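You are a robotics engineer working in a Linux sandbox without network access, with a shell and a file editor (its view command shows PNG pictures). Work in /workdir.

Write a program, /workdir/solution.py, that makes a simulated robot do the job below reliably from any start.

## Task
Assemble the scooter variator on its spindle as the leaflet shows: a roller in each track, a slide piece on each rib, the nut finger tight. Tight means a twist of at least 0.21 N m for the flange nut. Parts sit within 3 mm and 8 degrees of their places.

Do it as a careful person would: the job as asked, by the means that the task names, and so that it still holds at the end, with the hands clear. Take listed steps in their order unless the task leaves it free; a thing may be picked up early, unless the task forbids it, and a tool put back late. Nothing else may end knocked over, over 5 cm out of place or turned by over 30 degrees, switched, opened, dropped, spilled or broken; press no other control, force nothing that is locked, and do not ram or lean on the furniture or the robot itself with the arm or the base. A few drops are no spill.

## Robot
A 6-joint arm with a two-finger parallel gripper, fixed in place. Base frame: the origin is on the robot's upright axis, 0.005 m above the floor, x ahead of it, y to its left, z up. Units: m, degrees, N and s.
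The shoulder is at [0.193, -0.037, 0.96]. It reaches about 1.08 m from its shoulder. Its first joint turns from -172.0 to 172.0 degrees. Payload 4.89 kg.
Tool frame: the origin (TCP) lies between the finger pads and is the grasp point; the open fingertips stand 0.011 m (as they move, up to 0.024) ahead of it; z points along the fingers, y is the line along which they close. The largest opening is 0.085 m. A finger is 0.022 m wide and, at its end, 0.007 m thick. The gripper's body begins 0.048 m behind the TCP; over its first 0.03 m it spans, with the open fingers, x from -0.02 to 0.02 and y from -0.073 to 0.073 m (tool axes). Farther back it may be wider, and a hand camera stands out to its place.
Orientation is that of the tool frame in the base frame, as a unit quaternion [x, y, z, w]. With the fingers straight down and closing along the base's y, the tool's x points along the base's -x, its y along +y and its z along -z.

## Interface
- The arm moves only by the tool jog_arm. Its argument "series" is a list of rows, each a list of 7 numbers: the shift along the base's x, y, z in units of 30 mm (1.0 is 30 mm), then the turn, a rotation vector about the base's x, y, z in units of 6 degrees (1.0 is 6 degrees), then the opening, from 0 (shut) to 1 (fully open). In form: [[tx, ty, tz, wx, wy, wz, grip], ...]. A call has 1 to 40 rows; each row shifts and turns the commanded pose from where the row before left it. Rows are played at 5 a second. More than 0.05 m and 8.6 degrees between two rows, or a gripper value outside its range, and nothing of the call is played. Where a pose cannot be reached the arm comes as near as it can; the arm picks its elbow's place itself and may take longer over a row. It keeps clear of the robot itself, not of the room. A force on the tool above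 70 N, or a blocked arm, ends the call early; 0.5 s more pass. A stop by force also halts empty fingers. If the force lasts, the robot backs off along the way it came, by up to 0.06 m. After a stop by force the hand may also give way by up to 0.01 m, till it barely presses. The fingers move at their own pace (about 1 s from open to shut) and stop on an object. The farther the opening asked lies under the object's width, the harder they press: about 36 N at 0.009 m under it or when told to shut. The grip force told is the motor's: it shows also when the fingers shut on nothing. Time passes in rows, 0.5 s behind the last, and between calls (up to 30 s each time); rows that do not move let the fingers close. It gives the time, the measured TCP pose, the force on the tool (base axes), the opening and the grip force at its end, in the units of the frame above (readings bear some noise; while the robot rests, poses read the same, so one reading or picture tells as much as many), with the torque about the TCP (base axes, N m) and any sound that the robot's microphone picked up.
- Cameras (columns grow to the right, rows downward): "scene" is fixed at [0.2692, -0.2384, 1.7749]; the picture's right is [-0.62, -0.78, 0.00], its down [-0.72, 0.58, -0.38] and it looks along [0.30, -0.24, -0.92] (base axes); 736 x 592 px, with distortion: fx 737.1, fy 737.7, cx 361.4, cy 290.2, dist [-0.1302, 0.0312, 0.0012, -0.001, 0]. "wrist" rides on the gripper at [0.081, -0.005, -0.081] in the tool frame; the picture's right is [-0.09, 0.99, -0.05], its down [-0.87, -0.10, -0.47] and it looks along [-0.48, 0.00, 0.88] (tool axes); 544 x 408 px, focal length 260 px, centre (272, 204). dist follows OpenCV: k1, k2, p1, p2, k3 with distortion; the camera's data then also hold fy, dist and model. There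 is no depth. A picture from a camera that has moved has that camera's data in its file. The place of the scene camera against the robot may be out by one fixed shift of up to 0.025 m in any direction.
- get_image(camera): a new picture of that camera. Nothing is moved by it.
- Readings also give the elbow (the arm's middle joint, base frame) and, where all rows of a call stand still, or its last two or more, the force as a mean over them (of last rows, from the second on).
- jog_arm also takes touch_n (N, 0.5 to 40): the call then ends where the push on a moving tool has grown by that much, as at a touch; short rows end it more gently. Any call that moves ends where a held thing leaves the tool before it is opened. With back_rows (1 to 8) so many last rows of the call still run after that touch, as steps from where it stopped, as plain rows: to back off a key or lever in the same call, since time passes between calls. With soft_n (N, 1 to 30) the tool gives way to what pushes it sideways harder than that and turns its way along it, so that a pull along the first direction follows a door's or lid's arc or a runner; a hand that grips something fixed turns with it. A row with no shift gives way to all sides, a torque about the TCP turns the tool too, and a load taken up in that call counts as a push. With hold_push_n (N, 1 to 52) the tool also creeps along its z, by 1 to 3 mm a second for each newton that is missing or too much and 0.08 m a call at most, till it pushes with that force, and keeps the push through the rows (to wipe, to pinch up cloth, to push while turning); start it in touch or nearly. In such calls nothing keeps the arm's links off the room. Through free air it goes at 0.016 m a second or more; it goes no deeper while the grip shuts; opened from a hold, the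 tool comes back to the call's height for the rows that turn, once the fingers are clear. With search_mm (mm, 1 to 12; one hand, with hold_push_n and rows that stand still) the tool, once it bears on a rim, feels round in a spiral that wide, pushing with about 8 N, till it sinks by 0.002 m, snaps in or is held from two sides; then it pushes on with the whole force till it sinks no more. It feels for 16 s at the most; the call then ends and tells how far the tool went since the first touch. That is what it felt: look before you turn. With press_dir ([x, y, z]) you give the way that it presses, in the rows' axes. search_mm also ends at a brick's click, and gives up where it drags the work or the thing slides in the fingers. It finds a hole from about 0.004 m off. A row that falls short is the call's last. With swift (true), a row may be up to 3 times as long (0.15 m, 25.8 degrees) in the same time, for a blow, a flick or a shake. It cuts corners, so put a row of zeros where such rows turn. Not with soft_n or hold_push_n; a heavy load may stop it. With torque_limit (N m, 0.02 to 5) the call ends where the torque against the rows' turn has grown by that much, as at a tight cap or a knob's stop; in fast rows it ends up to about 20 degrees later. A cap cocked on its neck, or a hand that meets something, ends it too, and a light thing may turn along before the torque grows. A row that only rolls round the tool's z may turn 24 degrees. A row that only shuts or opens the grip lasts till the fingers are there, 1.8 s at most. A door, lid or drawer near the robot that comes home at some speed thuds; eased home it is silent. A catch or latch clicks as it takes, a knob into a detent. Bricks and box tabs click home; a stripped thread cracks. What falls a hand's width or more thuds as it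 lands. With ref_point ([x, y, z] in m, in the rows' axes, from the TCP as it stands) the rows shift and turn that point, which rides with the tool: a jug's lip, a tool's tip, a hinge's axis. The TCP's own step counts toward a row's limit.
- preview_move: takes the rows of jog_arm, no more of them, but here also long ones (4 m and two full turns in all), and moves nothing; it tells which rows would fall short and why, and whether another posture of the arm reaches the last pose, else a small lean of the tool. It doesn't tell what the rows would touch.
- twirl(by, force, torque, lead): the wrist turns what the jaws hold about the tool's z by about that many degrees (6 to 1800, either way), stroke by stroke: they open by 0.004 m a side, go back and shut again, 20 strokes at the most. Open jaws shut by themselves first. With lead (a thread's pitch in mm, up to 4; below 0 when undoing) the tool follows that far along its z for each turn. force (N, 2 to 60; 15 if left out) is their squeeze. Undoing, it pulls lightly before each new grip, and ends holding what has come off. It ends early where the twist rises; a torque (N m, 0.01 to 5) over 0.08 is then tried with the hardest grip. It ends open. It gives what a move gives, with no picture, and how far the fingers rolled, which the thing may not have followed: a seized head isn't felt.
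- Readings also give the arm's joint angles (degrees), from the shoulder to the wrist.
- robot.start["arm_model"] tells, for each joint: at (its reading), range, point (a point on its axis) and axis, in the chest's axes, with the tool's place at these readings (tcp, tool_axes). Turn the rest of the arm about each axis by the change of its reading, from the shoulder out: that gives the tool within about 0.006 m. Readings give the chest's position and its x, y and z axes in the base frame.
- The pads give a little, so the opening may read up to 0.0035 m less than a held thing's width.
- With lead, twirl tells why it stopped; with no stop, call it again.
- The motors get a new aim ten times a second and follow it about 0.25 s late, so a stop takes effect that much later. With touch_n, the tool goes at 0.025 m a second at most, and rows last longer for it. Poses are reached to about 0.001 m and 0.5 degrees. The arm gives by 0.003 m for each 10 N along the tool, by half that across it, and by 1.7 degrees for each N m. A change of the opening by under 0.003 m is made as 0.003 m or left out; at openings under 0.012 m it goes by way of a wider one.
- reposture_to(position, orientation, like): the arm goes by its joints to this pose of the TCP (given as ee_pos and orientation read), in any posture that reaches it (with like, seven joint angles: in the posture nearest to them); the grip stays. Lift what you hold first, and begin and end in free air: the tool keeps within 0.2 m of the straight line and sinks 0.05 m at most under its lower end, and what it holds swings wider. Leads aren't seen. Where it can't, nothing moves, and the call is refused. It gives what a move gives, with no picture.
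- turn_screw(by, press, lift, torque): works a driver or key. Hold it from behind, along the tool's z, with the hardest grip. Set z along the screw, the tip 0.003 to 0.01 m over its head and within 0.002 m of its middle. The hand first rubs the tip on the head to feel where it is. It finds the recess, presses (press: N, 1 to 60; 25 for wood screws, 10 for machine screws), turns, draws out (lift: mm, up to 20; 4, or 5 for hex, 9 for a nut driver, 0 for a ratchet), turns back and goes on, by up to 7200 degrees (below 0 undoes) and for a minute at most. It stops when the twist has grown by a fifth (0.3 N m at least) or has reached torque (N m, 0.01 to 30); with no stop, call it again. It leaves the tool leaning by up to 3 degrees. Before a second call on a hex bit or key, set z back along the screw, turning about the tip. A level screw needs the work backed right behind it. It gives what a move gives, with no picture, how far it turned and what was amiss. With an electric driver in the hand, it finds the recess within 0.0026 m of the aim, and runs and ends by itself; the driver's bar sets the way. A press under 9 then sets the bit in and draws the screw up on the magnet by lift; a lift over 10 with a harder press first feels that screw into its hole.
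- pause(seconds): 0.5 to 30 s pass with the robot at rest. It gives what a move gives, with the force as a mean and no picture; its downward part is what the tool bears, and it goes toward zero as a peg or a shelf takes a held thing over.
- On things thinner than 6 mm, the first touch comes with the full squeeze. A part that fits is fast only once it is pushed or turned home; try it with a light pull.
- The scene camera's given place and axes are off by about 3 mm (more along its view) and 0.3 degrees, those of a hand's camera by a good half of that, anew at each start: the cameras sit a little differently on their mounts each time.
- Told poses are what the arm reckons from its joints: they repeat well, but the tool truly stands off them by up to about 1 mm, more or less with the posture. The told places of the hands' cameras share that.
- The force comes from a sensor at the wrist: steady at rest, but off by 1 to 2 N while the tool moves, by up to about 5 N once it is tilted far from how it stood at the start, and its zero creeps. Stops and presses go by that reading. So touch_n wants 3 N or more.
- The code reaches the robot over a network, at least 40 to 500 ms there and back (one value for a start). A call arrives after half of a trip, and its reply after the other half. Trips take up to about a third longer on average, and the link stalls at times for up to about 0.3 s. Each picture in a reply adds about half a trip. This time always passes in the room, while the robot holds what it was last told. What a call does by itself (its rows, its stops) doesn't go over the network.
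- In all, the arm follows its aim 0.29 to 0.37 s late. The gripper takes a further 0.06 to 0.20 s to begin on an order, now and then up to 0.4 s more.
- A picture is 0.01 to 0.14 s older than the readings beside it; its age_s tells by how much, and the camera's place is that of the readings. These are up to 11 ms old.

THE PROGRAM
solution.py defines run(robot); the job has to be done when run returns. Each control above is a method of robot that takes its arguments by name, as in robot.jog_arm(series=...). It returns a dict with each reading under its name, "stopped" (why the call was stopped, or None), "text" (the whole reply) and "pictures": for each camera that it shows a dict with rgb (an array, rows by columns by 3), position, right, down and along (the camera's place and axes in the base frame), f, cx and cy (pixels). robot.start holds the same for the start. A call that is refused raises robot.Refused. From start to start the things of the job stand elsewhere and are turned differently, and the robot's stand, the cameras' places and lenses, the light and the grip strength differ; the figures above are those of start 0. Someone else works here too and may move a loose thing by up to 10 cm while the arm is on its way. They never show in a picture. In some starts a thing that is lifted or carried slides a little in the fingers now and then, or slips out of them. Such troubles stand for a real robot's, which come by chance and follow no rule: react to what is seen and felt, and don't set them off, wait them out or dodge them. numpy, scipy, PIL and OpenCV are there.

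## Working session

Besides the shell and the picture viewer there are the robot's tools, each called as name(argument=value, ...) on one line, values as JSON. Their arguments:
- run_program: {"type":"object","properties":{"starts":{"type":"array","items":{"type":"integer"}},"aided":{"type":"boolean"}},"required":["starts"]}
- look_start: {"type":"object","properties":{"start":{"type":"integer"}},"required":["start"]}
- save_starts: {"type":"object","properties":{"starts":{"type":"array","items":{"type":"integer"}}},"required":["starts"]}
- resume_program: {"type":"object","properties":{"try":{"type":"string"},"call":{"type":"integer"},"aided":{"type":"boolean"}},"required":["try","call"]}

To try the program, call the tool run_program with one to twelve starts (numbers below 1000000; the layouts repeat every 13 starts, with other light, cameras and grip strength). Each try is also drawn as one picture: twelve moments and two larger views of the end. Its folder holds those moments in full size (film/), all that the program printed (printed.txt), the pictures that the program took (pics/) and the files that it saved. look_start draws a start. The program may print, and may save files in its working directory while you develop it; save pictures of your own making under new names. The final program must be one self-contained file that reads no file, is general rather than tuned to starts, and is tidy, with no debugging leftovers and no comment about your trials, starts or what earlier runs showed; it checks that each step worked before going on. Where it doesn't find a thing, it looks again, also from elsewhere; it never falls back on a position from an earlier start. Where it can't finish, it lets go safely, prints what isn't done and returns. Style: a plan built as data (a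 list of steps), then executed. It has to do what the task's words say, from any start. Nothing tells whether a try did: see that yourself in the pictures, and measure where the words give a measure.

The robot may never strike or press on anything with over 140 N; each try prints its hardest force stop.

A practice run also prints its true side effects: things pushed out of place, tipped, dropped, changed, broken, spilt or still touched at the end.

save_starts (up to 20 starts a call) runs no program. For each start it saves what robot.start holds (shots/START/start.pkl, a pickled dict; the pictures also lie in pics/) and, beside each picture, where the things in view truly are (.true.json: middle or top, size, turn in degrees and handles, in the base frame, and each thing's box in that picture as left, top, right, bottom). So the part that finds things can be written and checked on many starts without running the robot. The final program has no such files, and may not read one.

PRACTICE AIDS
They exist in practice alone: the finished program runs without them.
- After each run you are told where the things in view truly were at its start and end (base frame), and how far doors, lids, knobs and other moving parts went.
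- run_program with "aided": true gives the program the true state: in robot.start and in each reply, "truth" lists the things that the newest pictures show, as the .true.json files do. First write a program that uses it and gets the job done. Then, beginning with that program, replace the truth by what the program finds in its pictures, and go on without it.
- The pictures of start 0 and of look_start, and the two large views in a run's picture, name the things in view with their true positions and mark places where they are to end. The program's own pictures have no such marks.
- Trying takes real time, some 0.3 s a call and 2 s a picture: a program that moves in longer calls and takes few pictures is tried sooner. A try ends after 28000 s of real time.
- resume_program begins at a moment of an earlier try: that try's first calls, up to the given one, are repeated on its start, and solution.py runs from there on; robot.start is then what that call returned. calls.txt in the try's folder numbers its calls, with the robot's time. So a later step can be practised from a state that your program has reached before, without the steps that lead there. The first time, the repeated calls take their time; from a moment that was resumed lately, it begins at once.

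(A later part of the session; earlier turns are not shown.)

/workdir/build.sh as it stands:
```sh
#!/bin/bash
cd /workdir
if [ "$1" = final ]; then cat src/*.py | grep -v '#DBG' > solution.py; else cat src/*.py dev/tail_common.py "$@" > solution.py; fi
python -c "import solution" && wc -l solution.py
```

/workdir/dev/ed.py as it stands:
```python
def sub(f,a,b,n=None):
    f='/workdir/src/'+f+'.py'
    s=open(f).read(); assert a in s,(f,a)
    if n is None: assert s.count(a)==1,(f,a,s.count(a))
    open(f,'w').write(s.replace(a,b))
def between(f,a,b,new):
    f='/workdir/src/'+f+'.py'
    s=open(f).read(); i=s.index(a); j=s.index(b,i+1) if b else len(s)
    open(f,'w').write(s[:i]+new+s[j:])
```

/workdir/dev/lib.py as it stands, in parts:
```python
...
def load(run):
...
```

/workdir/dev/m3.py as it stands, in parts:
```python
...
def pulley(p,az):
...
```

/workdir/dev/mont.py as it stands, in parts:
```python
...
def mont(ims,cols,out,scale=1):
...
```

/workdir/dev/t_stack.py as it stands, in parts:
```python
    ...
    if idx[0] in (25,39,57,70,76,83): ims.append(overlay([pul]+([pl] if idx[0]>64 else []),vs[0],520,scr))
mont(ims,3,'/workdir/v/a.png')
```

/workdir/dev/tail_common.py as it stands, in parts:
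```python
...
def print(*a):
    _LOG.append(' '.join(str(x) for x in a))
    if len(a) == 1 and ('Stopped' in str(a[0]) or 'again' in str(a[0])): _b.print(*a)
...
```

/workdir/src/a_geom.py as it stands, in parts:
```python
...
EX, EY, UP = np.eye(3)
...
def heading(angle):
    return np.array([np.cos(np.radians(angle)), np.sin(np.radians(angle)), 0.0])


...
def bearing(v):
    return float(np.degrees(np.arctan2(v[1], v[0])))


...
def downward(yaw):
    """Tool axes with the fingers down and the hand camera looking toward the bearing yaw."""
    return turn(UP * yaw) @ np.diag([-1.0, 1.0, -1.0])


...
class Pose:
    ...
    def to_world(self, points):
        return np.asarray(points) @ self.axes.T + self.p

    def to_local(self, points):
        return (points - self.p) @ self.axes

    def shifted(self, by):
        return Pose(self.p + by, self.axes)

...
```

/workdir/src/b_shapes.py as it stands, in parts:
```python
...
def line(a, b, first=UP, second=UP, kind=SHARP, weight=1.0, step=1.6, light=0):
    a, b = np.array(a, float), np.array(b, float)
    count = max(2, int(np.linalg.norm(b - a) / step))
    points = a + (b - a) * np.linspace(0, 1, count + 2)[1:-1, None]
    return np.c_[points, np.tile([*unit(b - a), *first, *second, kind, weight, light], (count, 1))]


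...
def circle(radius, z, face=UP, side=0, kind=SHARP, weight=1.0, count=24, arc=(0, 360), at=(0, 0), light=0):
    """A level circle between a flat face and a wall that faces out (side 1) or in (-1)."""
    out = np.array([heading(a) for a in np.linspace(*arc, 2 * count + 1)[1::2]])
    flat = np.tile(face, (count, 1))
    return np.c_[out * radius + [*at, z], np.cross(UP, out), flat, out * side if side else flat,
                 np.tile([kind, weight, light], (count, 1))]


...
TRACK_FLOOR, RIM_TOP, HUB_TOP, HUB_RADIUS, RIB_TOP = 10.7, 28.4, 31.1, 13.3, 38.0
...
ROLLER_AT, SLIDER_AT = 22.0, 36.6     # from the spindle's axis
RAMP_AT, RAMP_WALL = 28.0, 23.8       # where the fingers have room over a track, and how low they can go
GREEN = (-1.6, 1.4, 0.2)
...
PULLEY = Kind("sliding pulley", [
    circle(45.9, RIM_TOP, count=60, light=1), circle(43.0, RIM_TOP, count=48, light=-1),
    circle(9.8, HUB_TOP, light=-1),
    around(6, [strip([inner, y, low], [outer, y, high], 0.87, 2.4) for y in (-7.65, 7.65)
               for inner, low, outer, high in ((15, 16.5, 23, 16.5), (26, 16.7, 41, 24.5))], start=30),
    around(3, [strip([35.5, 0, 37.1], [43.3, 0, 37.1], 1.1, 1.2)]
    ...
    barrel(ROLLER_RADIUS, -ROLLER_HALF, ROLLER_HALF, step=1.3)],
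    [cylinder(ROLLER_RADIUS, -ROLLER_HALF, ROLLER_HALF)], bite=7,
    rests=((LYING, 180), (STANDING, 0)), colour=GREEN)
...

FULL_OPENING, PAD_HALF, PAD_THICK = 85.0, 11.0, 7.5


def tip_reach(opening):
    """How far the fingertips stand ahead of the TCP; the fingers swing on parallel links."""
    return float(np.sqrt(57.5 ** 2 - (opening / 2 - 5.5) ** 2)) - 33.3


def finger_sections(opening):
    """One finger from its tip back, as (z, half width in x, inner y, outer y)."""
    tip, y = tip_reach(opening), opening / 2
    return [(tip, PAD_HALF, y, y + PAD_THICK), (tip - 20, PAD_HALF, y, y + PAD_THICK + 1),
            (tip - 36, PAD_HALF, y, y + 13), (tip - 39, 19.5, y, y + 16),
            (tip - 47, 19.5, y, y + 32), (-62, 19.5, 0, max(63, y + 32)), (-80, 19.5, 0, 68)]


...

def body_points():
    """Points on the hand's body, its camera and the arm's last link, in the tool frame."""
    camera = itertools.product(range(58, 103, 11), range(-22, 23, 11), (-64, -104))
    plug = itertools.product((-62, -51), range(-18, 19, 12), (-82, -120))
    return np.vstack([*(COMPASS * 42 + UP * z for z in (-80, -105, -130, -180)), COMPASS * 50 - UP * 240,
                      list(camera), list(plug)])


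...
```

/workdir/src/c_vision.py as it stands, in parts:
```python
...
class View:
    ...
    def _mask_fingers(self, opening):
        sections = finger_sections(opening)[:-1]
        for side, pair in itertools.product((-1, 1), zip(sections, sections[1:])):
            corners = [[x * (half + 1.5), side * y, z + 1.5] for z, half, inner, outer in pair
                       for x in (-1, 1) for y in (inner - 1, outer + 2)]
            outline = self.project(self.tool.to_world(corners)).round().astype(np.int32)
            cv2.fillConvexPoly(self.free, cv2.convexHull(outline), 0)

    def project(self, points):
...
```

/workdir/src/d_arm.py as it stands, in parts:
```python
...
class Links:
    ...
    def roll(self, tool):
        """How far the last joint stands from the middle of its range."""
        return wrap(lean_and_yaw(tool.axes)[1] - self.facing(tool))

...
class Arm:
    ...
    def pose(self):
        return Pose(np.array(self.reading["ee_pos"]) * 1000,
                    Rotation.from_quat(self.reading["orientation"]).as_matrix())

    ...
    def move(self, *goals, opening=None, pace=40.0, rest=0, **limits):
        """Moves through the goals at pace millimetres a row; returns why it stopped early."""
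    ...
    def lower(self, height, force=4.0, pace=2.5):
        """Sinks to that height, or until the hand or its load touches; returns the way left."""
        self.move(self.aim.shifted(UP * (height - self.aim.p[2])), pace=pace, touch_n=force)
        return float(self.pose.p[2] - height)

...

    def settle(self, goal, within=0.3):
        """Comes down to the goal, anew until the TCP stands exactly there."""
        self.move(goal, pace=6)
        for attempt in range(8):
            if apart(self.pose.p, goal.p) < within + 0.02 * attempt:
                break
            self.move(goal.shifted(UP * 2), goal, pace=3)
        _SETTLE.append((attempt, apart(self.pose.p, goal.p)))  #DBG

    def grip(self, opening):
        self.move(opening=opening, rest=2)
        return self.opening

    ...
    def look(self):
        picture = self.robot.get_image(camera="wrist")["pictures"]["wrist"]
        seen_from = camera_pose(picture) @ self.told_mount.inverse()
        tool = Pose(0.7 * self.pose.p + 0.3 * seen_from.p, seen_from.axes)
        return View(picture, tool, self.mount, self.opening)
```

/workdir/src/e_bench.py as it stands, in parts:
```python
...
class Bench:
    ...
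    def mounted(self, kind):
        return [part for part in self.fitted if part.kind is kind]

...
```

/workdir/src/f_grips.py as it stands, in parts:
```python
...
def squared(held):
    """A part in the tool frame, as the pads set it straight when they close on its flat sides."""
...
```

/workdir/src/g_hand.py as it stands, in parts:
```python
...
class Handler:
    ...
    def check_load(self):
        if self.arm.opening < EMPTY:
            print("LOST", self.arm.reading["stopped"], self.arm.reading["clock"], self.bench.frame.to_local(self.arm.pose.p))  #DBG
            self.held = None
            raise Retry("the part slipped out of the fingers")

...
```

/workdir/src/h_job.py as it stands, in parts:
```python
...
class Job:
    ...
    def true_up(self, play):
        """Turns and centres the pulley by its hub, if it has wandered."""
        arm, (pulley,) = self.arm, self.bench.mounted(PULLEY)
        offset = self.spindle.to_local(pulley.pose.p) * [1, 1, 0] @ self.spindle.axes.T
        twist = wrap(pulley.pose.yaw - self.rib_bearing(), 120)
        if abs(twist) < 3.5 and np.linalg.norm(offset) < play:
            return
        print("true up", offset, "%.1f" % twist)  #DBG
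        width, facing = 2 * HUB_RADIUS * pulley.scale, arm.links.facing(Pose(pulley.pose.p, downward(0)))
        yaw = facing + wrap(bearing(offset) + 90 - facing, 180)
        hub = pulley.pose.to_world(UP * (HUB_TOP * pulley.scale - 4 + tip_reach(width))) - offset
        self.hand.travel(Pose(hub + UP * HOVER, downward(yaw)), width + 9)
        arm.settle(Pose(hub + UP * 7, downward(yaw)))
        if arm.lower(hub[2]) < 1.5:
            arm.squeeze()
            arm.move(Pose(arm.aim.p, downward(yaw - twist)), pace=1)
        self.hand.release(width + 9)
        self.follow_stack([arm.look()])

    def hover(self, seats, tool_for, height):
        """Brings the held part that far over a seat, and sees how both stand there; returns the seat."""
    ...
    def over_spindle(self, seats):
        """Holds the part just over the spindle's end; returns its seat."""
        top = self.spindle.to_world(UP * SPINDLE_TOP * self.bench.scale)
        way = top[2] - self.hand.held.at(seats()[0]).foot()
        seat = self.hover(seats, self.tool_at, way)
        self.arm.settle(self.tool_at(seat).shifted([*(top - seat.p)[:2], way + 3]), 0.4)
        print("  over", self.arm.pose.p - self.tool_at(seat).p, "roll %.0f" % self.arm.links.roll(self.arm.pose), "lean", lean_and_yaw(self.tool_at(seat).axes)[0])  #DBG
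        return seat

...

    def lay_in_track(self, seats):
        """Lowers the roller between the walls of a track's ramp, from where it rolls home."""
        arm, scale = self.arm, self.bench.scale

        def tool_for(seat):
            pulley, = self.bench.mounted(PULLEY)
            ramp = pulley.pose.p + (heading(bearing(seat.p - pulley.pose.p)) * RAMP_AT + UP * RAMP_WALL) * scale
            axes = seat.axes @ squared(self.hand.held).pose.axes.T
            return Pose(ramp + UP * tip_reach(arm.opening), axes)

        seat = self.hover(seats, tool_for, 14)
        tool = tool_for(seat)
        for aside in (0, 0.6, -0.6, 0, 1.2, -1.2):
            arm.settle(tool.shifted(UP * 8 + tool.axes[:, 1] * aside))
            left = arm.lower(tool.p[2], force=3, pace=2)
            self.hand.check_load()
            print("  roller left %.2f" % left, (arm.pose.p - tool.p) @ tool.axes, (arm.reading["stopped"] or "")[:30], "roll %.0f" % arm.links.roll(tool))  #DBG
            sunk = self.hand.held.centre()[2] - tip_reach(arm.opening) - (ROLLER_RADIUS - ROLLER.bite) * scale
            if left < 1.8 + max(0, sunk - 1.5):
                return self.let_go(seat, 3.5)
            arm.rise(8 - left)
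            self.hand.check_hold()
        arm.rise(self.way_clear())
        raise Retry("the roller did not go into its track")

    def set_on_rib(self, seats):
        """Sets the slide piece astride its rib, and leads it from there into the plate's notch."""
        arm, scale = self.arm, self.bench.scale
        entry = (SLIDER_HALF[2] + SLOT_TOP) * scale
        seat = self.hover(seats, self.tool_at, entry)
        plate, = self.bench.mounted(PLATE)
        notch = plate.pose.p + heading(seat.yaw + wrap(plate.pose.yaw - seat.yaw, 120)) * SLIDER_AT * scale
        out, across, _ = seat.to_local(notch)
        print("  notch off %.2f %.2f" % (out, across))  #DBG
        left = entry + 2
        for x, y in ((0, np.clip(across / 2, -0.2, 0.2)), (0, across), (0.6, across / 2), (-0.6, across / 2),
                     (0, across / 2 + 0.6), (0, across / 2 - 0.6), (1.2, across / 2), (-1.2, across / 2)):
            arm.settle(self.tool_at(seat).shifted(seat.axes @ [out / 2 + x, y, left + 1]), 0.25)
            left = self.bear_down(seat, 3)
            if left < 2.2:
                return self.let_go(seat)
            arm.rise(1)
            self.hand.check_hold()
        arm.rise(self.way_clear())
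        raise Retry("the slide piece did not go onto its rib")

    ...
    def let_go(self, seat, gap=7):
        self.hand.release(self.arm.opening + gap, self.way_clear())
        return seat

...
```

```bash
cd /workdir; cut -c1-170 runs/011_start1/log.txt; echo; grep -n "roller left\|confirm\|set down" runs/011_start3/log.txt | cut -c1-130 | head -22; tail -1 runs/011_start3/log.txt
```

```text
rough q 0.89
base [744.72 183.73 746.8 ] scale 0.9725 q 0.88 dz -0.64 spindle top [ 0.22 -0.06  0.04] tilt 0.15
stock [] 14 of 14
inspect drive bush [10, 11] q 0.77 moved [ 0.29  0.05 -0.36] foot -0.4 lean 0.5 tilt 1
pick drive bush final True lean [-0. -0.  0.] roll 3 open 26.5 tips 14.9
  left 0.0 width 18.4 view 12 q 0.67 before [ 0.12 -0.1  22.7 ] after [-0.26  0.12 22.7 ] dyaw -0.0
  in hand 13 [ 0.12 -0.04 -0.25] [-0.   -0.52 -0.03] q 0.62 0.63 px 0.2 open 18.4 
  over [-0.01  0.09 58.57] roll -4 lean [-0.32  0.18  0.  ]
  bears, left -0.33 [ 0.28 -0.09 -0.33] stopped in row 26: the force o
  confirm OK [14, 15] q 0.72 [ 0.11  0.1  -0.6 ] lean 1.0 r 0.5 z 37.4 t 84.6
inspect sliding pulley [16, 17] q 0.84 moved [ 0.16  0.15 -0.31] foot 0.1 lean 0.1 tilt 0
pick sliding pulley final True lean [-0.  0.  0.] roll 1 open 33.6 tips 19.5
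  left -0.4 width 25.9 view 18 q 0.86 before [-0.13 -0.08 23.36] after [-0.16  0.1  23.38] dyaw -0.0
  in hand 19 [-0.11  0.02  0.18] [-0.    0.02  0.02] q 0.84 0.84 px 0.1 open 25.9 
  over [ 0.29  0.14 59.22] roll 17 lean [-0.01  0.08  0.  ]
  bears, left 1.02 [ 0.09 -0.04  1.02] stopped in row 26: the force o
  confirm OK [20, 21] q 0.84 [-0.07  0.26  0.82] lean 0.2 r 0.2 z 38.2 t 117.6
inspect roller [22, 23] q 0.90 moved [ 0.21 -0.12  0.13] foot -0.2 lean 2.9 tilt 93
pick roller final True lean [-0. -0.  0.] roll 58 open 20.1 tips 8.1
  left -0.3 width 11.9 view 24 q 0.76 before [ 0.09  0.69 24.29] after [ 0.11 -0.   24.29] dyaw 0.5
  in hand 25 [-0.61  0.    0.68] [ 0.    0.07 -0.02] q 0.71 0.75 px 0.2 open 11.9 
     pulley [-0.2  -0.18] -0.1 q 0.81
  roller left 7.41 [-0.    0.44 -7.41] stopped in row 4: the force on roll 16
  in hand 26 [-0.23 -0.01  0.8 ] [-0.   -0.06  0.1 ] q 0.21 0.26 px 0.6 open 11.9 
  roller left 8.21 [-0.58  0.54 -8.21] stopped in row 3: the force on roll 16
  in hand 27 [-0.32 -0.01  0.68] [-0.   -0.02 -0.07] q 0.29 0.30 px 0.3 open 11.9 
  roller left 7.91 [ 0.09 -0.38 -7.91] stopped in row 3: the force on roll 16
  in hand 28 [0.06 0.   0.46] [0.   0.02 0.05] q 0.19 0.24 px 0.6 open 11.9 
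  roller left 8.31 [-0.28  0.33 -8.31] stopped in row 3: the force on roll 16
  in hand 29 [ 0.02 -0.    0.17] [-0.   -0.01 -0.11] q 0.22 0.23 px 0.2 open 11.9 
  roller left 8.11 [-0.19  1.22 -8.11] stopped in row 3: the force on roll 16
  in hand 30 [-0.09  0.    0.1 ] [-0.   -0.13 -0.09] q 0.33 0.33 px 0.0 open 11.9 
  roller left 8.21 [ 0.16 -1.42 -8.21] stopped in row 3: the force on roll 16
  in hand 31 [0.07 0.   0.49] [-0.    0.02  0.13] q 0.19 0.23 px 0.6 open 11.9 
roller 1 into a track: the roller did not go into its track; trying again
  set down [-15. 105.   0.] left 0.9 lean [-0.  0.  0.] drop 0.2
inspect roller [32, 33, 34, 35] q 0.89 moved [ 0.34 -0.16 -0.53] foot -0.7 lean 1.3 tilt 89
pick roller final True lean [-0. -0.  0.] roll 17 open 20.1 tips 7.3
  left 0.5 width 11.9 view 36 q 0.74 before [ 0.25 -0.08 25.16] after [ 0.28 -0.   25.17] dyaw -0.2
  in hand 37 [-0.71  0.    0.76] [ 0.    0.02 -0.21] q 0.67 0.72 px 0.2 open 11.9 
     pulley [ 0.72 -0.45] 0.4 q 0.82
  roller left 7.81 [-0.46  0.21 -7.81] stopped in row 4: the force on roll 16
  in hand 38 [ 0.07 -0.    3.06] [-0.    0.01 -0.19] q 0.07 0.20 px 3.4 open 11.9 
  roller left 7.51 [-0.44  1.29 -7.51] stopped in row 4: the force on roll 16
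  in hand 39 [0.13 0.   0.94] [-0.    0.03  0.32] q 0.08 0.18 px 1.2 open 11.9 
  roller left 1.61 [ 0.45 -1.05 -1.61] stopped in row 5: the force on roll 16
     pulley [-1.04  0.57] 8.2 q 0.81
  confirm BAD [40, 41] q 0.49 [-0.12  2.98 -0.06] lean 6.0 r 22.4 z 56.4 t 234.0
Stopped: it is not in its seat
Not done: roller 1 into a track; roller 2 into a track; roller 3 into a track; roller 4 into a track; roller 5 into a track; roller 6 into a track; ramp plate over the ri
real 177 s, cpu 20 s

10:  confirm OK [14, 15] q 0.66 [ 0.86  0.48 -0.51] lean 0.9 r 1.2 z 37.5 t 97.4
17:  confirm OK [20, 21] q 0.82 [ 0.8  -0.01  1.33] lean 0.5 r 0.7 z 38.6 t 139.1
23:  roller left 8.45 [-0.18  0.54 -8.45] stopped in row 3: the force on roll 20
25:  roller left 8.35 [-0.4   0.57 -8.35] stopped in row 4: the force on roll 20
27:  roller left 4.65 [-0.08 -0.59 -4.65] stopped in row 4: the force on roll 20
29:  roller left 4.55 [ 0.33 -0.55 -4.55] stopped in row 4: the force on roll 20
31:  roller left 4.65 [-0.    0.93 -4.65] stopped in row 4: the force on roll 20
33:  roller left 4.45 [ 0.28 -0.99 -4.45] stopped in row 4: the force on roll 20
36:  set down [ 15. 120.   0.] left 0.7 lean [-0.  0.  0.] drop 0.0
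42:  roller left 2.85 [ 0.43 -0.37 -2.85] stopped in row 5: the force on roll 25
44:  roller left 2.95 [-0.28  0.4  -2.95] stopped in row 5: the force on roll 25
46:  roller left 2.75 [-0.02 -1.04 -2.75] stopped in row 4: the force on roll 25
48:  roller left 2.55 [ 0.3   0.57 -2.55] stopped in row 5: the force on roll 25
50:  roller left 2.85 [-0.05  1.07 -2.85] stopped in row 4: the force on roll 25
52:  roller left 2.55 [ 0.2  -0.81 -2.55] stopped in row 5: the force on roll 25
55:  set down [ 15. 120.   0.] left 1.1 lean [-0.  0.  0.] drop 0.4
63:  roller left 8.75 [-0.58  0.35 -8.75] stopped in row 3: the force on roll 26
65:  roller left 8.95 [-0.22  0.53 -8.95] stopped in row 3: the force on roll 26
67:  roller left 2.35 [-0.03 -1.17 -2.35] stopped in row 4: the force on roll 26
69:  roller left 2.45 [-0.31  0.26 -2.45] stopped in row 5: the force on roll 26
71:  roller left 2.35 [-0.09  0.49 -2.35] stopped in row 4: the force on roll 26
73:  roller left 2.25 [-0.08 -1.53 -2.25] stopped in row 5: the force on roll 26
real 376 s, cpu 25 s
```

```bash
cd /workdir && grep -n "roller left\|in hand\|pulley \[" runs/011_start3/log.txt | cut -c1-70 | sed -n 3,60p | paste - - | cut -c1-150; cat > dev/crop.py <<'E'
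from lib import *
# crop.py RUN x0 y0 x1 y1 zoom idx...
d=load(sys.argv[1]); x0,y0,x1,y1,z=map(int,sys.argv[2:7]); ims=[]
for i in map(int,sys.argv[7:]):
    im=cv2.resize(d['views'][i].rgb[y0:y1,x0:x1,::-1],None,fx=z,fy=z,interpolation=cv2.INTER_CUBIC); im=(255*(im/255)**0.65).astype(np.uint8)
    ims.append(cv2.putText(im,str(i),(3,14),0,0.5,(0,255,255),1))
mont(ims,max(1,min(len(ims),1700//ims[0].shape[1])),'/workdir/v/a.png')
E
python dev/crop.py 011_start3 170 120 400 330 3 26 28 38 41
```

```text
14:  in hand 19 [-0.14 -0.    0.31] [0.   0.11 0.02] q 0.78 0.80 px 0.	21:  in hand 27 [-0.37 -0.    0.22] [ 0.   -0.12  0.15] q 0.68 0.77 px
22:     pulley [-0.06  0.83] -0.2 q 0.80	23:  roller left 8.45 [-0.18  0.54 -8.45] stopped in row 3: the force 
24:  in hand 28 [ 0.07 -0.    0.47] [-0.    0.01 -0.31] q 0.17 0.27 px	25:  roller left 8.35 [-0.4   0.57 -8.35] stopped in row 4: the force 
26:  in hand 29 [0.05 0.   0.38] [-0.    0.01 -0.14] q 0.22 0.27 px 0.	27:  roller left 4.65 [-0.08 -0.59 -4.65] stopped in row 4: the force 
28:  in hand 30 [ 0.08 -0.    0.5 ] [ 0.    0.01 -0.43] q 0.18 0.29 px	29:  roller left 4.55 [ 0.33 -0.55 -4.55] stopped in row 4: the force 
30:  in hand 31 [-0.24  0.    1.11] [ 0.   -0.04 -0.25] q 0.11 0.30 px	31:  roller left 4.65 [-0.    0.93 -4.65] stopped in row 4: the force 
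32:  in hand 32 [-0.21  0.02  1.03] [ 0.   -0.03 -0.27] q 0.16 0.26 px	33:  roller left 4.45 [ 0.28 -0.99 -4.45] stopped in row 4: the force 
34:  in hand 33 [-0.2  -0.01  1.25] [ 0.   -0.03 -0.2 ] q 0.07 0.27 px	40:  in hand 39 [-0.87 -0.01  1.29] [ 0.   -0.05  0.13] q 0.60 0.69 px
41:     pulley [-0.16  0.77] 5.6 q 0.78	42:  roller left 2.85 [ 0.43 -0.37 -2.85] stopped in row 5: the force 
43:  in hand 40 [-0.15 -0.01  1.52] [ 0.   -0.03 -0.04] q 0.03 0.26 px	44:  roller left 2.95 [-0.28  0.4  -2.95] stopped in row 5: the force 
45:  in hand 41 [-0.15  0.01  1.44] [-0.   -0.03 -0.03] q 0.09 0.29 px	46:  roller left 2.75 [-0.02 -1.04 -2.75] stopped in row 4: the force 
47:  in hand 42 [-0.15  0.01  1.45] [-0.   -0.04  0.47] q 0.03 0.27 px	48:  roller left 2.55 [ 0.3   0.57 -2.55] stopped in row 5: the force 
49:  in hand 43 [-0.13  0.01  1.58] [-0.   -0.03  0.25] q 0.07 0.27 px	50:  roller left 2.85 [-0.05  1.07 -2.85] stopped in row 4: the force 
51:  in hand 44 [-0.15 -0.01  1.55] [-0.   -0.03  0.22] q 0.13 0.26 px	52:  roller left 2.55 [ 0.2  -0.81 -2.55] stopped in row 5: the force 
53:  in hand 45 [-0.16  0.01  1.53] [-0.   -0.03  0.15] q 0.02 0.28 px	57:     pulley [0.58 0.11] 6.5 q 0.86
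61:  in hand 52 [-0.77 -0.01  1.15] [ 0.   -0.09 -0.23] q 0.62 0.69 px	62:     pulley [0.42 0.06] 6.4 q 0.80
63:  roller left 8.75 [-0.58  0.35 -8.75] stopped in row 3: the force 	64:  in hand 53 [-0.19 -0.02  1.28] [-0.   -0.03 -0.  ] q 0.07 0.26 px
65:  roller left 8.95 [-0.22  0.53 -8.95] stopped in row 3: the force 	66:  in hand 54 [-0.18  0.    1.36] [-0.   -0.03  0.09] q 0.11 0.27 px
67:  roller left 2.35 [-0.03 -1.17 -2.35] stopped in row 4: the force 	68:  in hand 55 [-0.22  0.    1.19] [ 0.   -0.04 -0.23] q 0.08 0.29 px
69:  roller left 2.45 [-0.31  0.26 -2.45] stopped in row 5: the force 	70:  in hand 56 [-0.16  0.    1.46] [-0.   -0.03  0.33] q 0.04 0.28 px
71:  roller left 2.35 [-0.09  0.49 -2.35] stopped in row 4: the force 	72:  in hand 57 [-0.18  0.    1.32] [-0.   -0.03 -0.2 ] q 0.08 0.25 px
73:  roller left 2.25 [-0.08 -1.53 -2.25] stopped in row 5: the force 	74:  in hand 58 [-0.15 -0.    1.5 ] [ 0.   -0.03  0.19] q 0.03 0.22 px
78:     pulley [0.34 0.62] 5.7 q 0.82	82:  in hand 65 [-0.76 -0.    1.09] [ 0.   -0.08 -0.35] q 0.61 0.68 px
83:     pulley [0.19 0.39] 5.7 q 0.79	84:  roller left 2.65 [-0.22 -0.06 -2.65] stopped in row 4: the force 
85:  in hand 66 [-0.16 -0.    1.36] [-0.   -0.03  0.09] q 0.07 0.27 px	86:  roller left 2.75 [-0.62  0.3  -2.75] stopped in row 4: the force 
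87:  in hand 67 [ 0.06 -0.    0.76] [ 0.    0.01 -0.18] q 0.12 0.22 px	88:  roller left 2.15 [ 0.26 -0.82 -2.15] stopped in row 5: the force 
89:  in hand 68 [0.12 0.   0.81] [-0.    0.02  0.1 ] q 0.06 0.29 px 1.	90:  roller left 2.45 [-0.18 -0.37 -2.45] stopped in row 5: the force 
91:  in hand 69 [0.13 0.   0.8 ] [0.   0.02 0.19] q 0.06 0.28 px 1.3 o	92:  roller left 2.15 [ 0.23  1.28 -2.15] stopped in row 4: the force 
93:  in hand 70 [-0.24  0.01  1.28] [-0.   -0.04  0.17] q 0.12 0.28 px	94:  roller left 2.25 [-0.23 -0.95 -2.25] stopped in row 5: the force 
```

View /workdir/v/a.png

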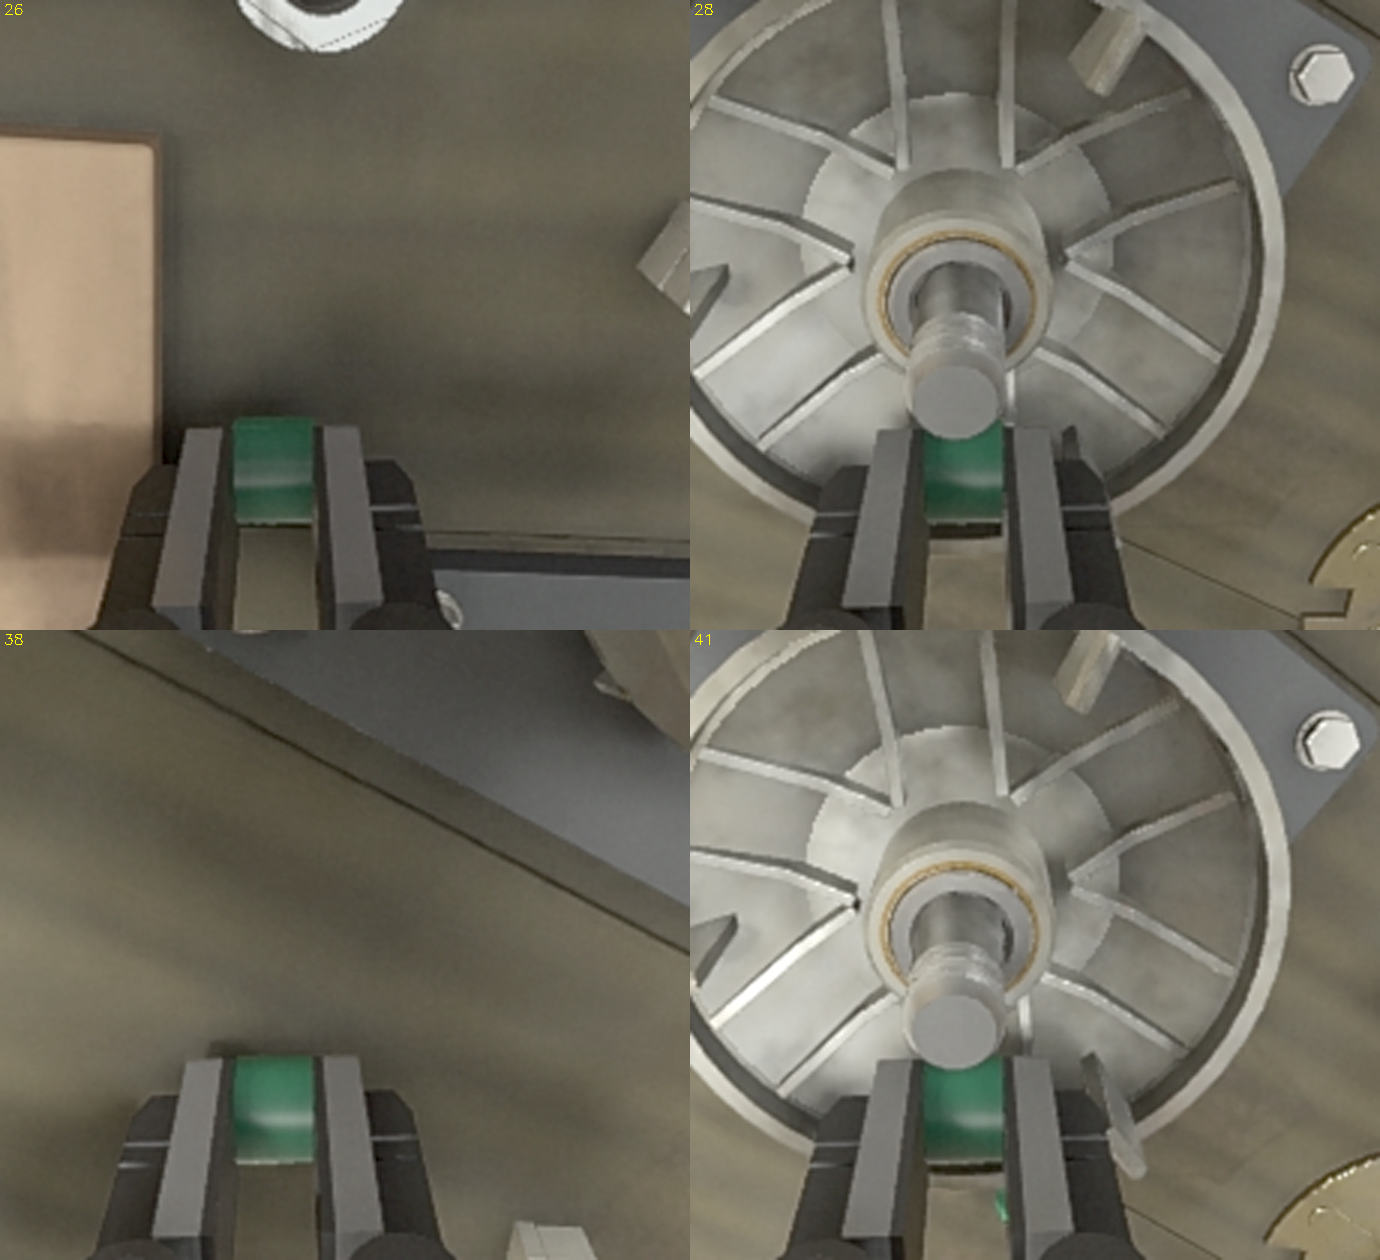

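```bash
cd /workdir/dev && cat > t_finger.py <<'E'
from lib import *
ims=[]
for run,i in (('011_start3',27),('009_start1',76)):
    d=load(run); v=d['views'][i]; print(d['mount'].p,d['mount'].axes[:,2],v.opening)
    o=v.opening; tip=tip_reach(o); c=v.project(v.tool.to_world([0,0,tip-15])); z=6; h=70
    im=cv2.warpAffine(np.ascontiguousarray(v.rgb[...,::-1]),np.array([[z,0,(h-c[0])*z],[0,z,(h-c[1])*z]]),(840,840),flags=cv2.INTER_CUBIC); im=(255*(im/255)**0.55).astype(np.uint8)
    P=lambda p: tuple(int(a) for a in (v.project(v.tool.to_world(p))-c+h)*z)
    for s in (-1,1):
        for y in (0,7.5): cv2.line(im,P([11,s*(o/2+y),tip]),P([11,s*(o/2+y),tip-37.5]),(0,0,255),1)
        for b in (0,37.5): cv2.line(im,P([11,s*(o/2),tip-b]),P([11,s*(o/2+7.5),tip-b]),(0,0,255),1)
        for b in range(0,45,5):
            for y in (7.5,10,12.5,15): cv2.circle(im,P([7,s*(o/2+y),tip-b]),2,(0,255,0) if b%10 else (0,255,255),-1)
    ims.append(im)
mont(ims,2,'/workdir/v/a.png')
E
python t_finger.py; ls ../runs/011_start3/film
```

```text
[ 77.74   3.31 -81.6 ] [-0.36  0.02  0.93] 12.9
[ 81.03   5.99 -81.57] [-0.4   0.01  0.92] 9.4
00_0s.png
01_25s.png
02_61s.png
03_89s.png
04_112s.png
05_148s.png
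06_183s.png
07_228s.png
08_285s.png
09_355s.png
10_441s.png
11_536s.png
```

View /workdir/v/a.png

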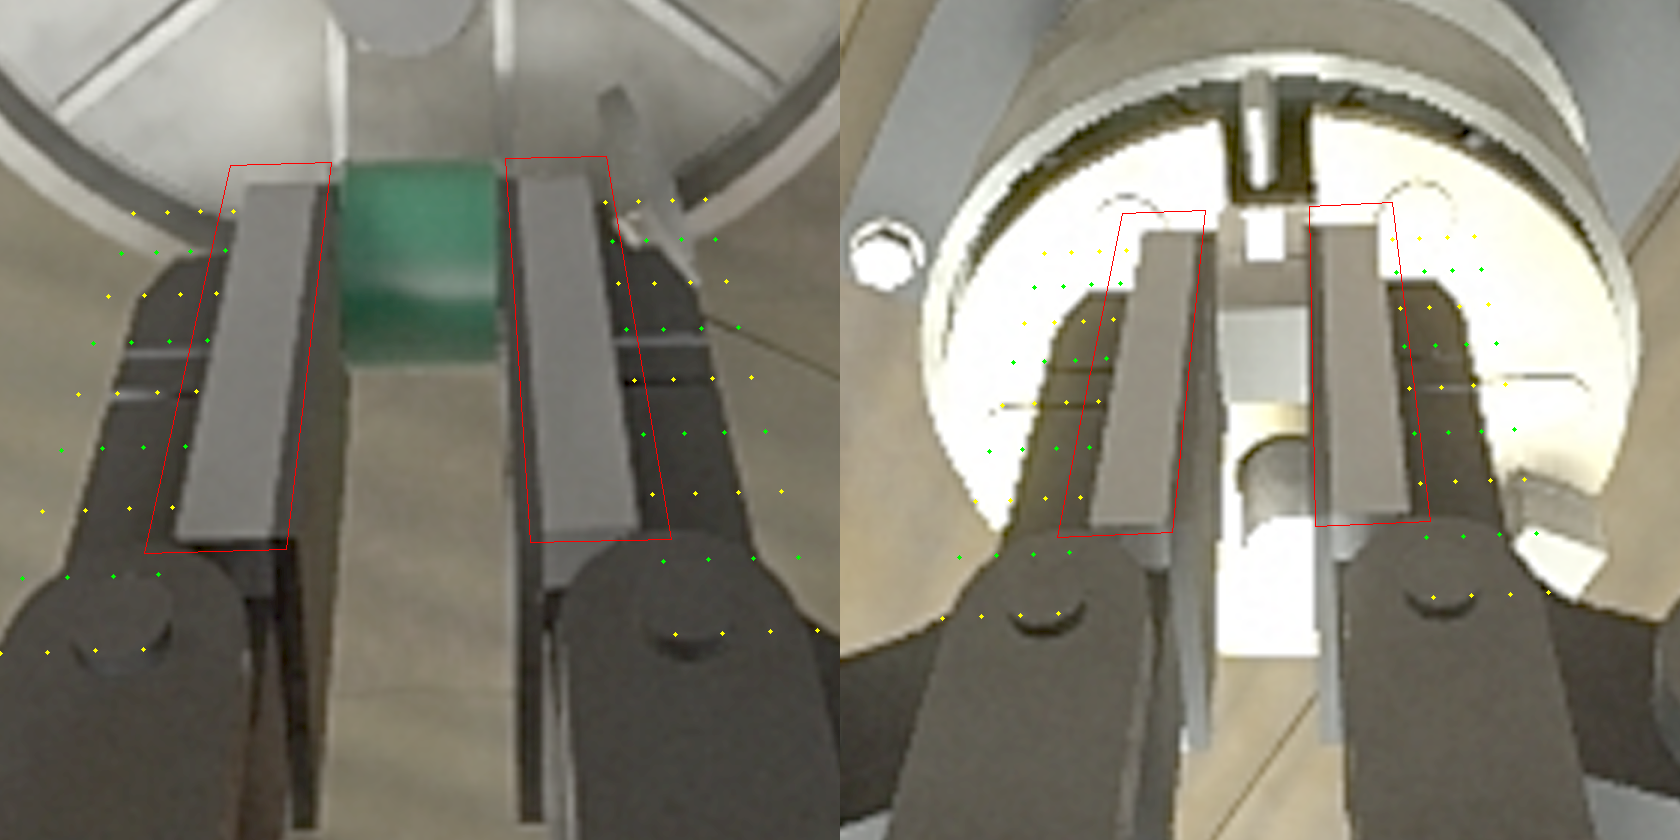

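```bash
cd /workdir/dev && python - <<'E'
from ed import *
between('b_shapes','FULL_OPENING, PAD_HALF','def tip_reach','''FULL_OPENING, PAD_HALF, PAD_THICK = 85.0, 11.0, 7.0
BARE_TIP = 6.0                # how far a pad stands out ahead of the finger's thick back


''')
between('b_shapes','def finger_sections','def body_points','''def finger_slabs(opening):
    """One finger as slabs, each between two sections: z, half width in x, inner y, outer y."""
    tip, y = tip_reach(opening), opening / 2
    pad = [(tip - back, PAD_HALF, y, y + PAD_THICK) for back in (0, 14, 37)]
    links = [(tip - BARE_TIP, 7, y, y + 10.5), (tip - 10, 7, y, y + 13), (tip - 22, 7, y, y + 13),
             (tip - 37, 7, y, y + 13), (tip - 41, 19.5, y, y + 16), (tip - 49, 19.5, y, y + 32),
             (-62, 19.5, 0, max(63, y + 32)), (-80, 19.5, 0, 68)]
    return [*zip(pad, pad[1:]), *zip(links, links[1:])]


def finger_points(opening):
    """Points on both fingers and their links in the tool frame, beginning at the tips."""
    levels = np.vstack([np.linspace(a, b, 2, endpoint=False) for a, b in finger_slabs(opening)])
    return np.array([[x * half, side * y, z] for z, half, inner, outer in levels
                     for x in (-1, -0.5, 0, 0.5, 1) for y in (inner, outer) for side in (-1, 1)])


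''')
sub('c_vision','''        sections = finger_sections(opening)[:-1]
        for side, pair in itertools.product((-1, 1), zip(sections, sections[1:])):
            corners = [[x * (half + 1.5), side * y, z + 1.5] for z, half, inner, outer in pair
                       for x in (-1, 1) for y in (inner - 1, outer + 2)]''','''        for side, slab in itertools.product((-1, 1), finger_slabs(opening)[:-1]):
            corners = [[x * (half + 1), side * y, z + 0.5] for z, half, inner, outer in slab
                       for x in (-1, 1) for y in (inner - 1, outer + 1.5)]''')
sub('b_shapes','RAMP_AT, RAMP_WALL = 28.0, 23.8       # where the fingers have room over a track, and how low they can go','RAMP_AT = 34.0                        # the upper end of a track, for a roller')
sub('b_shapes','ROLLER_HALF)], bite=7,','ROLLER_HALF)], bite=5.5,')
between('h_job','    def lay_in_track(','    def set_on_rib(','''    def lay_in_track(self, seats):
        """Lets the roller go between the walls at a track's upper end, from where it rolls home.

        The ribs leave the fingers no room to go deeper.
        """
        arm, (pulley,) = self.arm, self.bench.mounted(PULLEY)

        def tool_for(seat):
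            held = squared(self.hand.held)
            ramp = pulley.pose.p + (heading(bearing(seat.p - pulley.pose.p)) * RAMP_AT + UP * RIB_TOP) * pulley.scale
            axes = seat.axes @ held.pose.axes.T
            return Pose(ramp - axes @ [held.pose.p[0], 0, tip_reach(arm.opening) - BARE_TIP + 0.9], axes)

        seat = self.hover(seats, tool_for, 6)
        tool = tool_for(seat)
        aside = _ASIDE.pop(0); tool = tool.shifted(tool.axes[:, 1] * aside)  #DBG
        arm.move(tool.shifted(UP * 9), pace=6)
        left = arm.lower(tool.p[2], force=3, pace=2)
        self.hand.check_load()
        stop = arm.reading["stopped"]  #DBG
        if arm.reading["stopped"]:
            tool = tool.shifted(UP * (left + 0.5))
        arm.settle(tool, (0.6, 0.15))
        print("  roller left %.2f" % left, (arm.pose.p - tool.p) @ tool.axes, "aside", aside, (stop or "")[:30], "roll %.0f" % arm.links.roll(tool), _SETTLE[-1], arm.look().index)  #DBG
        return self.let_go(seat, 4)

''')
between('d_arm','    def settle(','    def grip(','''    def settle(self, goal, within):
        """Comes down to the goal, anew until the TCP stands within so much of it along the tool's x and y."""
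        self.move(goal, pace=6)
        for attempt in range(10):
            if np.all(abs(goal.to_local(self.pose.p)[:2]) < np.add(within, 0.015 * attempt)):
                break
            self.move(goal.shifted(UP * 2), goal, pace=3)
        _SETTLE.append(attempt)  #DBG

''')
sub('h_job','arm.settle(Pose(hub + UP * 7, downward(yaw)))','arm.settle(Pose(hub + UP * 7, downward(yaw)), (0.6, 0.2))')
sub('h_job','way + 3]), 0.4)','way + 3]), 0.3)')
sub('h_job','left + 1]), 0.25)','left + 1]), (0.25, 0.15))')
E
cat >> tail_common.py <<'E'
_ASIDE = [0] * 99
E
cat > tail_aside.py <<'E'
_ASIDE = [0, 0, 0.5, -0.5, 0.9, -0.9] + [0] * 99
E
cd /workdir && ./build.sh dev/tail_aside.py
```

```text
1769 solution.py
```

run_program(starts=[1,3], aided=true)

```text
start 1: the program ran to its end; ended at 859 s after 484 calls; force stops 0; side effects: none; picture: runs/012_start1/film.png
truly, at the start (base frame, m): steel drive bush middle [0.787, -0.077, 0.764], turned 10.0 degrees; sliding pulley middle [0.686, 0.299, 0.766], turned 136.0 degrees; green roller middle [0.869, 0.126, 0.755], turned 58.0 degrees; green roller middle [0.666, 0.2, 0.755], turned 177.0 degrees; green roller middle [0.698, -0.173, 0.755], turned 112.0 degrees; green roller middle [0.568, 0.05, 0.755], turned -171.0 degrees; green roller middle [0.758, -0.112, 0.755], turned -134.0 degrees; green roller middle [0.843, 0.051, 0.755], turned 169.0 degrees; gold ramp plate middle [0.835, 0.359, 0.754], turned 45.0 degrees; white slide piece middle [0.653, -0.061, 0.765], turned -161.0 degrees; white slide piece middle [0.545, -0.018, 0.755], turned 156.0 degrees; white slide piece middle [0.599, 0.316, 0.755], turned 56.0 degrees; black thrust washer middle [0.695, -0.035, 0.762], turned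 -109.0 degrees; flange nut middle [0.643, 0.421, 0.753], turned 150.0 degrees
truly, at the end (base frame, m): sliding pulley middle [0.746, 0.183, 0.803], turned 141.0 degrees; gold ramp plate middle [0.745, 0.184, 0.824], turned 21.0 degrees; white slide piece middle [0.711, 0.19, 0.821], turned 171.0 degrees; white slide piece middle [0.758, 0.15, 0.821], turned -70.0 degrees; white slide piece middle [0.768, 0.211, 0.821], turned 51.0 degrees; black thrust washer middle [0.746, 0.184, 0.831], turned -96.0 degrees; flange nut middle [0.745, 0.184, 0.839], turned -104.0 degrees; scooter variator leaflet middle [0.992, 0.084, 0.878], turned -99.0 degrees
roller 2 into a track: the part slipped out of the fingers; trying again
slide piece 1 onto a rib: the fingers closed on nothing; trying again

start 3: the program ran to its end; ended at 862 s after 515 calls; force stops 0; side effects: none; picture: runs/012_start3/film.png
truly, at the start (base frame, m): steel drive bush middle [0.696, 0.168, 0.761], turned -45.0 degrees; sliding pulley middle [0.629, 0.222, 0.764], turned 151.0 degrees; green roller middle [0.719, -0.013, 0.762], turned 49.0 degrees; green roller middle [0.62, -0.136, 0.752], turned -49.0 degrees; green roller middle [0.703, -0.156, 0.752], turned -19.0 degrees; green roller middle [0.872, -0.157, 0.752], turned 28.0 degrees; green roller middle [0.874, 0.196, 0.752], turned -44.0 degrees; green roller middle [0.686, 0.068, 0.752], turned 174.0 degrees; gold ramp plate middle [0.855, 0.305, 0.751], turned 137.0 degrees; white slide piece middle [0.658, 0.134, 0.752], turned -35.0 degrees; white slide piece middle [0.78, 0.254, 0.752], turned 41.0 degrees; white slide piece middle [0.917, 0.156, 0.752], turned 104.0 degrees; black thrust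 washer middle [0.714, -0.102, 0.757], turned -87.0 degrees; flange nut middle [0.612, 0.083, 0.75], turned -162.0 degrees
truly, at the end (base frame, m): sliding pulley middle [0.782, 0.135, 0.803], turned 140.0 degrees; gold ramp plate middle [0.782, 0.135, 0.825], turned 140.0 degrees; white slide piece middle [0.795, 0.099, 0.822], turned -70.0 degrees; white slide piece middle [0.806, 0.163, 0.822], turned 50.0 degrees; white slide piece middle [0.745, 0.142, 0.822], turned 170.0 degrees; flange nut middle [0.641, 0.091, 0.75], turned -163.0 degrees; scooter variator leaflet middle [1.055, 0.072, 0.878], turned -105.0 degrees; parts bin middle [1.099, 0.536, 0.864], turned -101.0 degrees
thrust washer onto the spindle: the part slipped out of the fingers; trying again
thrust washer onto the spindle: the fingers closed on nothing; trying again
thrust washer onto the spindle: the fingers met something on the way down; trying again
thrust washer onto the spindle: the fingers met something on the way down; trying again
Stopped: it did not go in
```

```bash
cd /workdir; for s in 1 3; do grep  "roller left\|confirm\|set down\|pulley \[\|true up\|SLID\|LOST\|real" runs/012_start$s/log.txt | cut -c1-130; done
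```

```text
  confirm OK [14, 15] q 0.64 [ 0.17  0.06 -0.27] lean 1.0 r 0.6 z 37.7 t 92.7
inspect sliding pulley [16, 17] q 0.84 moved [ 0.13  0.19 -0.52] foot -0.1 lean 0.2 tilt 0
  confirm OK [20, 21] q 0.84 [-0.25  0.28  1.1 ] lean 0.1 r 0.2 z 38.2 t 125.8
     pulley [-0.22 -0.32] 0.0 q 0.78
  roller left -0.60 [-0.39  0.1   0.6 ] aside 0  roll 16 0 26
     pulley [-0.83 -0.11] 2.1 q 0.81
  confirm OK [27, 28] q 0.67 [-0.73  1.33 -0.13] lean 2.1 r 21.8 z 56.4 t 155.6
LOST stopped in row 5: the held thing left the tool; the commanded pose is now the measured one 172.8 [290.08  60.35  77.21]
     pulley [-0.5  -0.27] 1.8 q 0.82
  roller left 0.10 [ 0.5  -0.16 -0.2 ] aside 0  roll 19 1 42
     pulley [-0.84 -0.01] 2.1 q 0.80
  confirm OK [43, 44] q 0.68 [ 1.13  0.7  -0.24] lean 2.0 r 20.6 z 56.2 t 225.4
     pulley [-0.9  -0.14] 2.0 q 0.78
  roller left -0.30 [ 0.31 -0.05  0.1 ] aside 0.5  roll -40 0 51
     pulley [-0.61 -0.33] 2.1 q 0.80
  confirm OK [52, 53] q 0.57 [-0.27  0.75 -0.41] lean 4.0 r 20.9 z 56.1 t 262.2
  in hand 57 [-0.76  0.    2.7 ] [-0.   -0.04 -0.66] q 0.27 0.70 px 1.8 open 11.9 SLID
     pulley [-0.74  0.1 ] 2.2 q 0.83
  roller left 0.21 [0.1  0.06 0.29] aside -0.5  roll -43 7 58
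     pulley [-0.11 -0.78] 5.6 q 0.86
  confirm OK [59, 60] q 0.67 [-2.05 -1.73  0.01] lean 4.9 r 22.8 z 56.4 t 302.7
true up [-0.75  0.24  0.  ] 5.6
     pulley [-0.5  -0.21] 0.4 q 0.80
     pulley [-0.26 -0.23] 0.4 q 0.82
  roller left -0.09 [-0.14  0.09  0.09] aside 0.9  roll 74 4 66
     pulley [-0.35 -0.4 ] 0.3 q 0.75
  confirm OK [67, 68] q 0.69 [ 0.22 -0.12 -0.05] lean 4.0 r 22.1 z 56.4 t 356.6
     pulley [-0.51 -0.25] 0.4 q 0.84
  roller left -0.39 [-0.03  0.2   0.39] aside -0.9  roll 79 7 73
     pulley [-0.28  0.26] 4.7 q 0.76
  confirm OK [74, 75] q 0.59 [ 1.97  0.25 -0.52] lean 3.1 r 21.0 z 56.0 t 397.6
true up [ 0.3   0.23 -0.  ] 4.7
     pulley [ 0.21 -0.17] -0.6 q 0.78
     pulley [ 0.12 -0.08] -0.6 q 0.60
     pulley [ 0.08 -0.17] -0.5 q 0.74
  confirm OK [82, 83] q 0.84 [0.46 0.04 0.76] lean 0.7 r 0.7 z 71.1 t 450.2
     pulley [0.19 0.02] -0.8 q 0.74
     pulley [ 0.14 -0.08] -0.4 q 0.72
  confirm OK [98, 99] q 0.84 [-0.53  0.12 -0.06] lean 2.7 r 37.0 z 74.8 t 536.0
     pulley [0.38 0.17] -0.7 q 0.73
     pulley [0.48 0.13] 0.5 q 0.73
  confirm OK [108, 109] q 0.58 [ 1.04 -0.69  0.65] lean 5.9 r 38.2 z 75.7 t 592.7
     pulley [0.42 0.28] 0.7 q 0.84
     pulley [0.38 0.09] -0.3 q 0.72
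  confirm OK [115, 116] q 0.76 [-0.49  0.2   0.87] lean 3.5 r 36.2 z 75.9 t 633.8
     pulley [0.18 0.27] 0.2 q 0.75
     pulley [0.24 0.25] 2.2 q 0.73
  confirm OK [121, 122] q 0.76 [0.2  0.07 0.74] lean 5.7 r 0.4 z 86.5 t 666.2
     pulley [0.27 0.17] -0.1 q 0.77
     pulley [0.25 0.28] 1.1 q 0.72
  confirm OK [127, 128] q 0.73 [ 0.12  0.72 -0.49] lean 1.0 r 0.8 z 87.3 t 856.6
real 613 s, cpu 54 s
  confirm OK [14, 15] q 0.66 [ 0.86  0.26 -0.53] lean 1.1 r 1.2 z 37.5 t 97.9
inspect sliding pulley [16, 17] q 0.84 moved [ 0.02  0.13 -0.53] foot 0.0 lean 0.1 tilt 0
  confirm OK [20, 21] q 0.84 [ 0.06 -0.08  0.98] lean 0.2 r 0.1 z 38.2 t 139.6
     pulley [-0.02  0.08] 0.1 q 0.80
  roller left -0.62 [0.25 0.22 0.32] aside 0  roll 20 6 28
     pulley [-0.02 -0.1 ] 0.5 q 0.79
  confirm OK [29, 30] q 0.61 [-0.88 -0.03  0.18] lean 2.5 r 21.3 z 56.7 t 191.2
     pulley [-0.04  0.18] 0.4 q 0.75
  roller left 0.28 [ 0.24  0.11 -0.18] aside 0  roll 22 4 35
     pulley [-0.22  0.05] 0.5 q 0.80
  confirm OK [36, 37] q 0.61 [0.94 0.2  0.32] lean 4.0 r 20.9 z 56.8 t 236.2
     pulley [-0.05 -0.03] 0.4 q 0.74
  roller left 0.18 [-0.59  0.14  0.02] aside 0.5  roll -37 1 43
     pulley [-0.08 -0.12] 0.4 q 0.73
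  confirm OK [44, 45] q 0.52 [-0.64  0.69  0.12] lean 4.5 r 21.0 z 56.6 t 281.1
     pulley [-0.06  0.26] 0.4 q 0.81
  roller left 0.47 [ 0.11 -0.11  0.33] aside -0.5  roll -41 7 50
     pulley [ 0.03 -0.15] 1.0 q 0.80
  confirm OK [51, 52] q 0.66 [-0.42  0.21  0.03] lean 3.9 r 22.3 z 56.5 t 330.2
     pulley [ 0.2  -0.47] 0.9 q 0.83
  roller left -0.23 [-0.07 -0.09 -0.57] aside 0.9  roll 79 5 57
     pulley [ 0.17 -0.16] 1.0 q 0.72
  confirm OK [58, 59] q 0.65 [-0.06  0.66  0.33] lean 0.7 r 22.5 z 56.9 t 373.6
     pulley [ 0.41 -0.26] 0.8 q 0.78
  roller left 0.17 [ 0.27 -0.07  0.03] aside -0.9  roll 84 2 64
     pulley [0.07 0.12] 4.4 q 0.64
  confirm OK [65, 66] q 0.62 [2.25 0.14 0.96] lean 5.3 r 21.9 z 57.4 t 418.6
true up [ 0.1  -0.09  0.  ] 4.4
     pulley [ 0.24 -0.03] 0.2 q 0.82
     pulley [0.43 0.14] 0.1 q 0.60
     pulley [ 0.14 -0.  ] 0.7 q 0.66
  confirm OK [73, 74] q 0.78 [0.52 0.2  0.65] lean 0.5 r 0.7 z 71.1 t 479.9
     pulley [0.29 0.3 ] 0.4 q 0.64
     pulley [-0.07  0.05] -0.3 q 0.65
  confirm OK [80, 81] q 0.79 [0.66 1.19 0.62] lean 1.1 r 35.9 z 75.5 t 531.5
     pulley [-0.08  0.15] -0.8 q 0.73
     pulley [ 0.43 -0.23] -0.2 q 0.61
  confirm OK [94, 95] q 0.76 [-0.2  -1.11  0.85] lean 2.5 r 35.9 z 75.8 t 634.4
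     pulley [ 0.32 -0.39] -0.4 q 0.76
     pulley [ 0.18 -0.36] -2.4 q 0.75
  confirm OK [103, 104] q 0.70 [ 0.28 -0.3   0.3 ] lean 1.3 r 37.0 z 75.2 t 707.4
LOST stopped in row 4: the held thing left the tool; the commanded pose is now the measured one 727.0 [248.62 -28.07  63.83]
real 559 s, cpu 53 s
```

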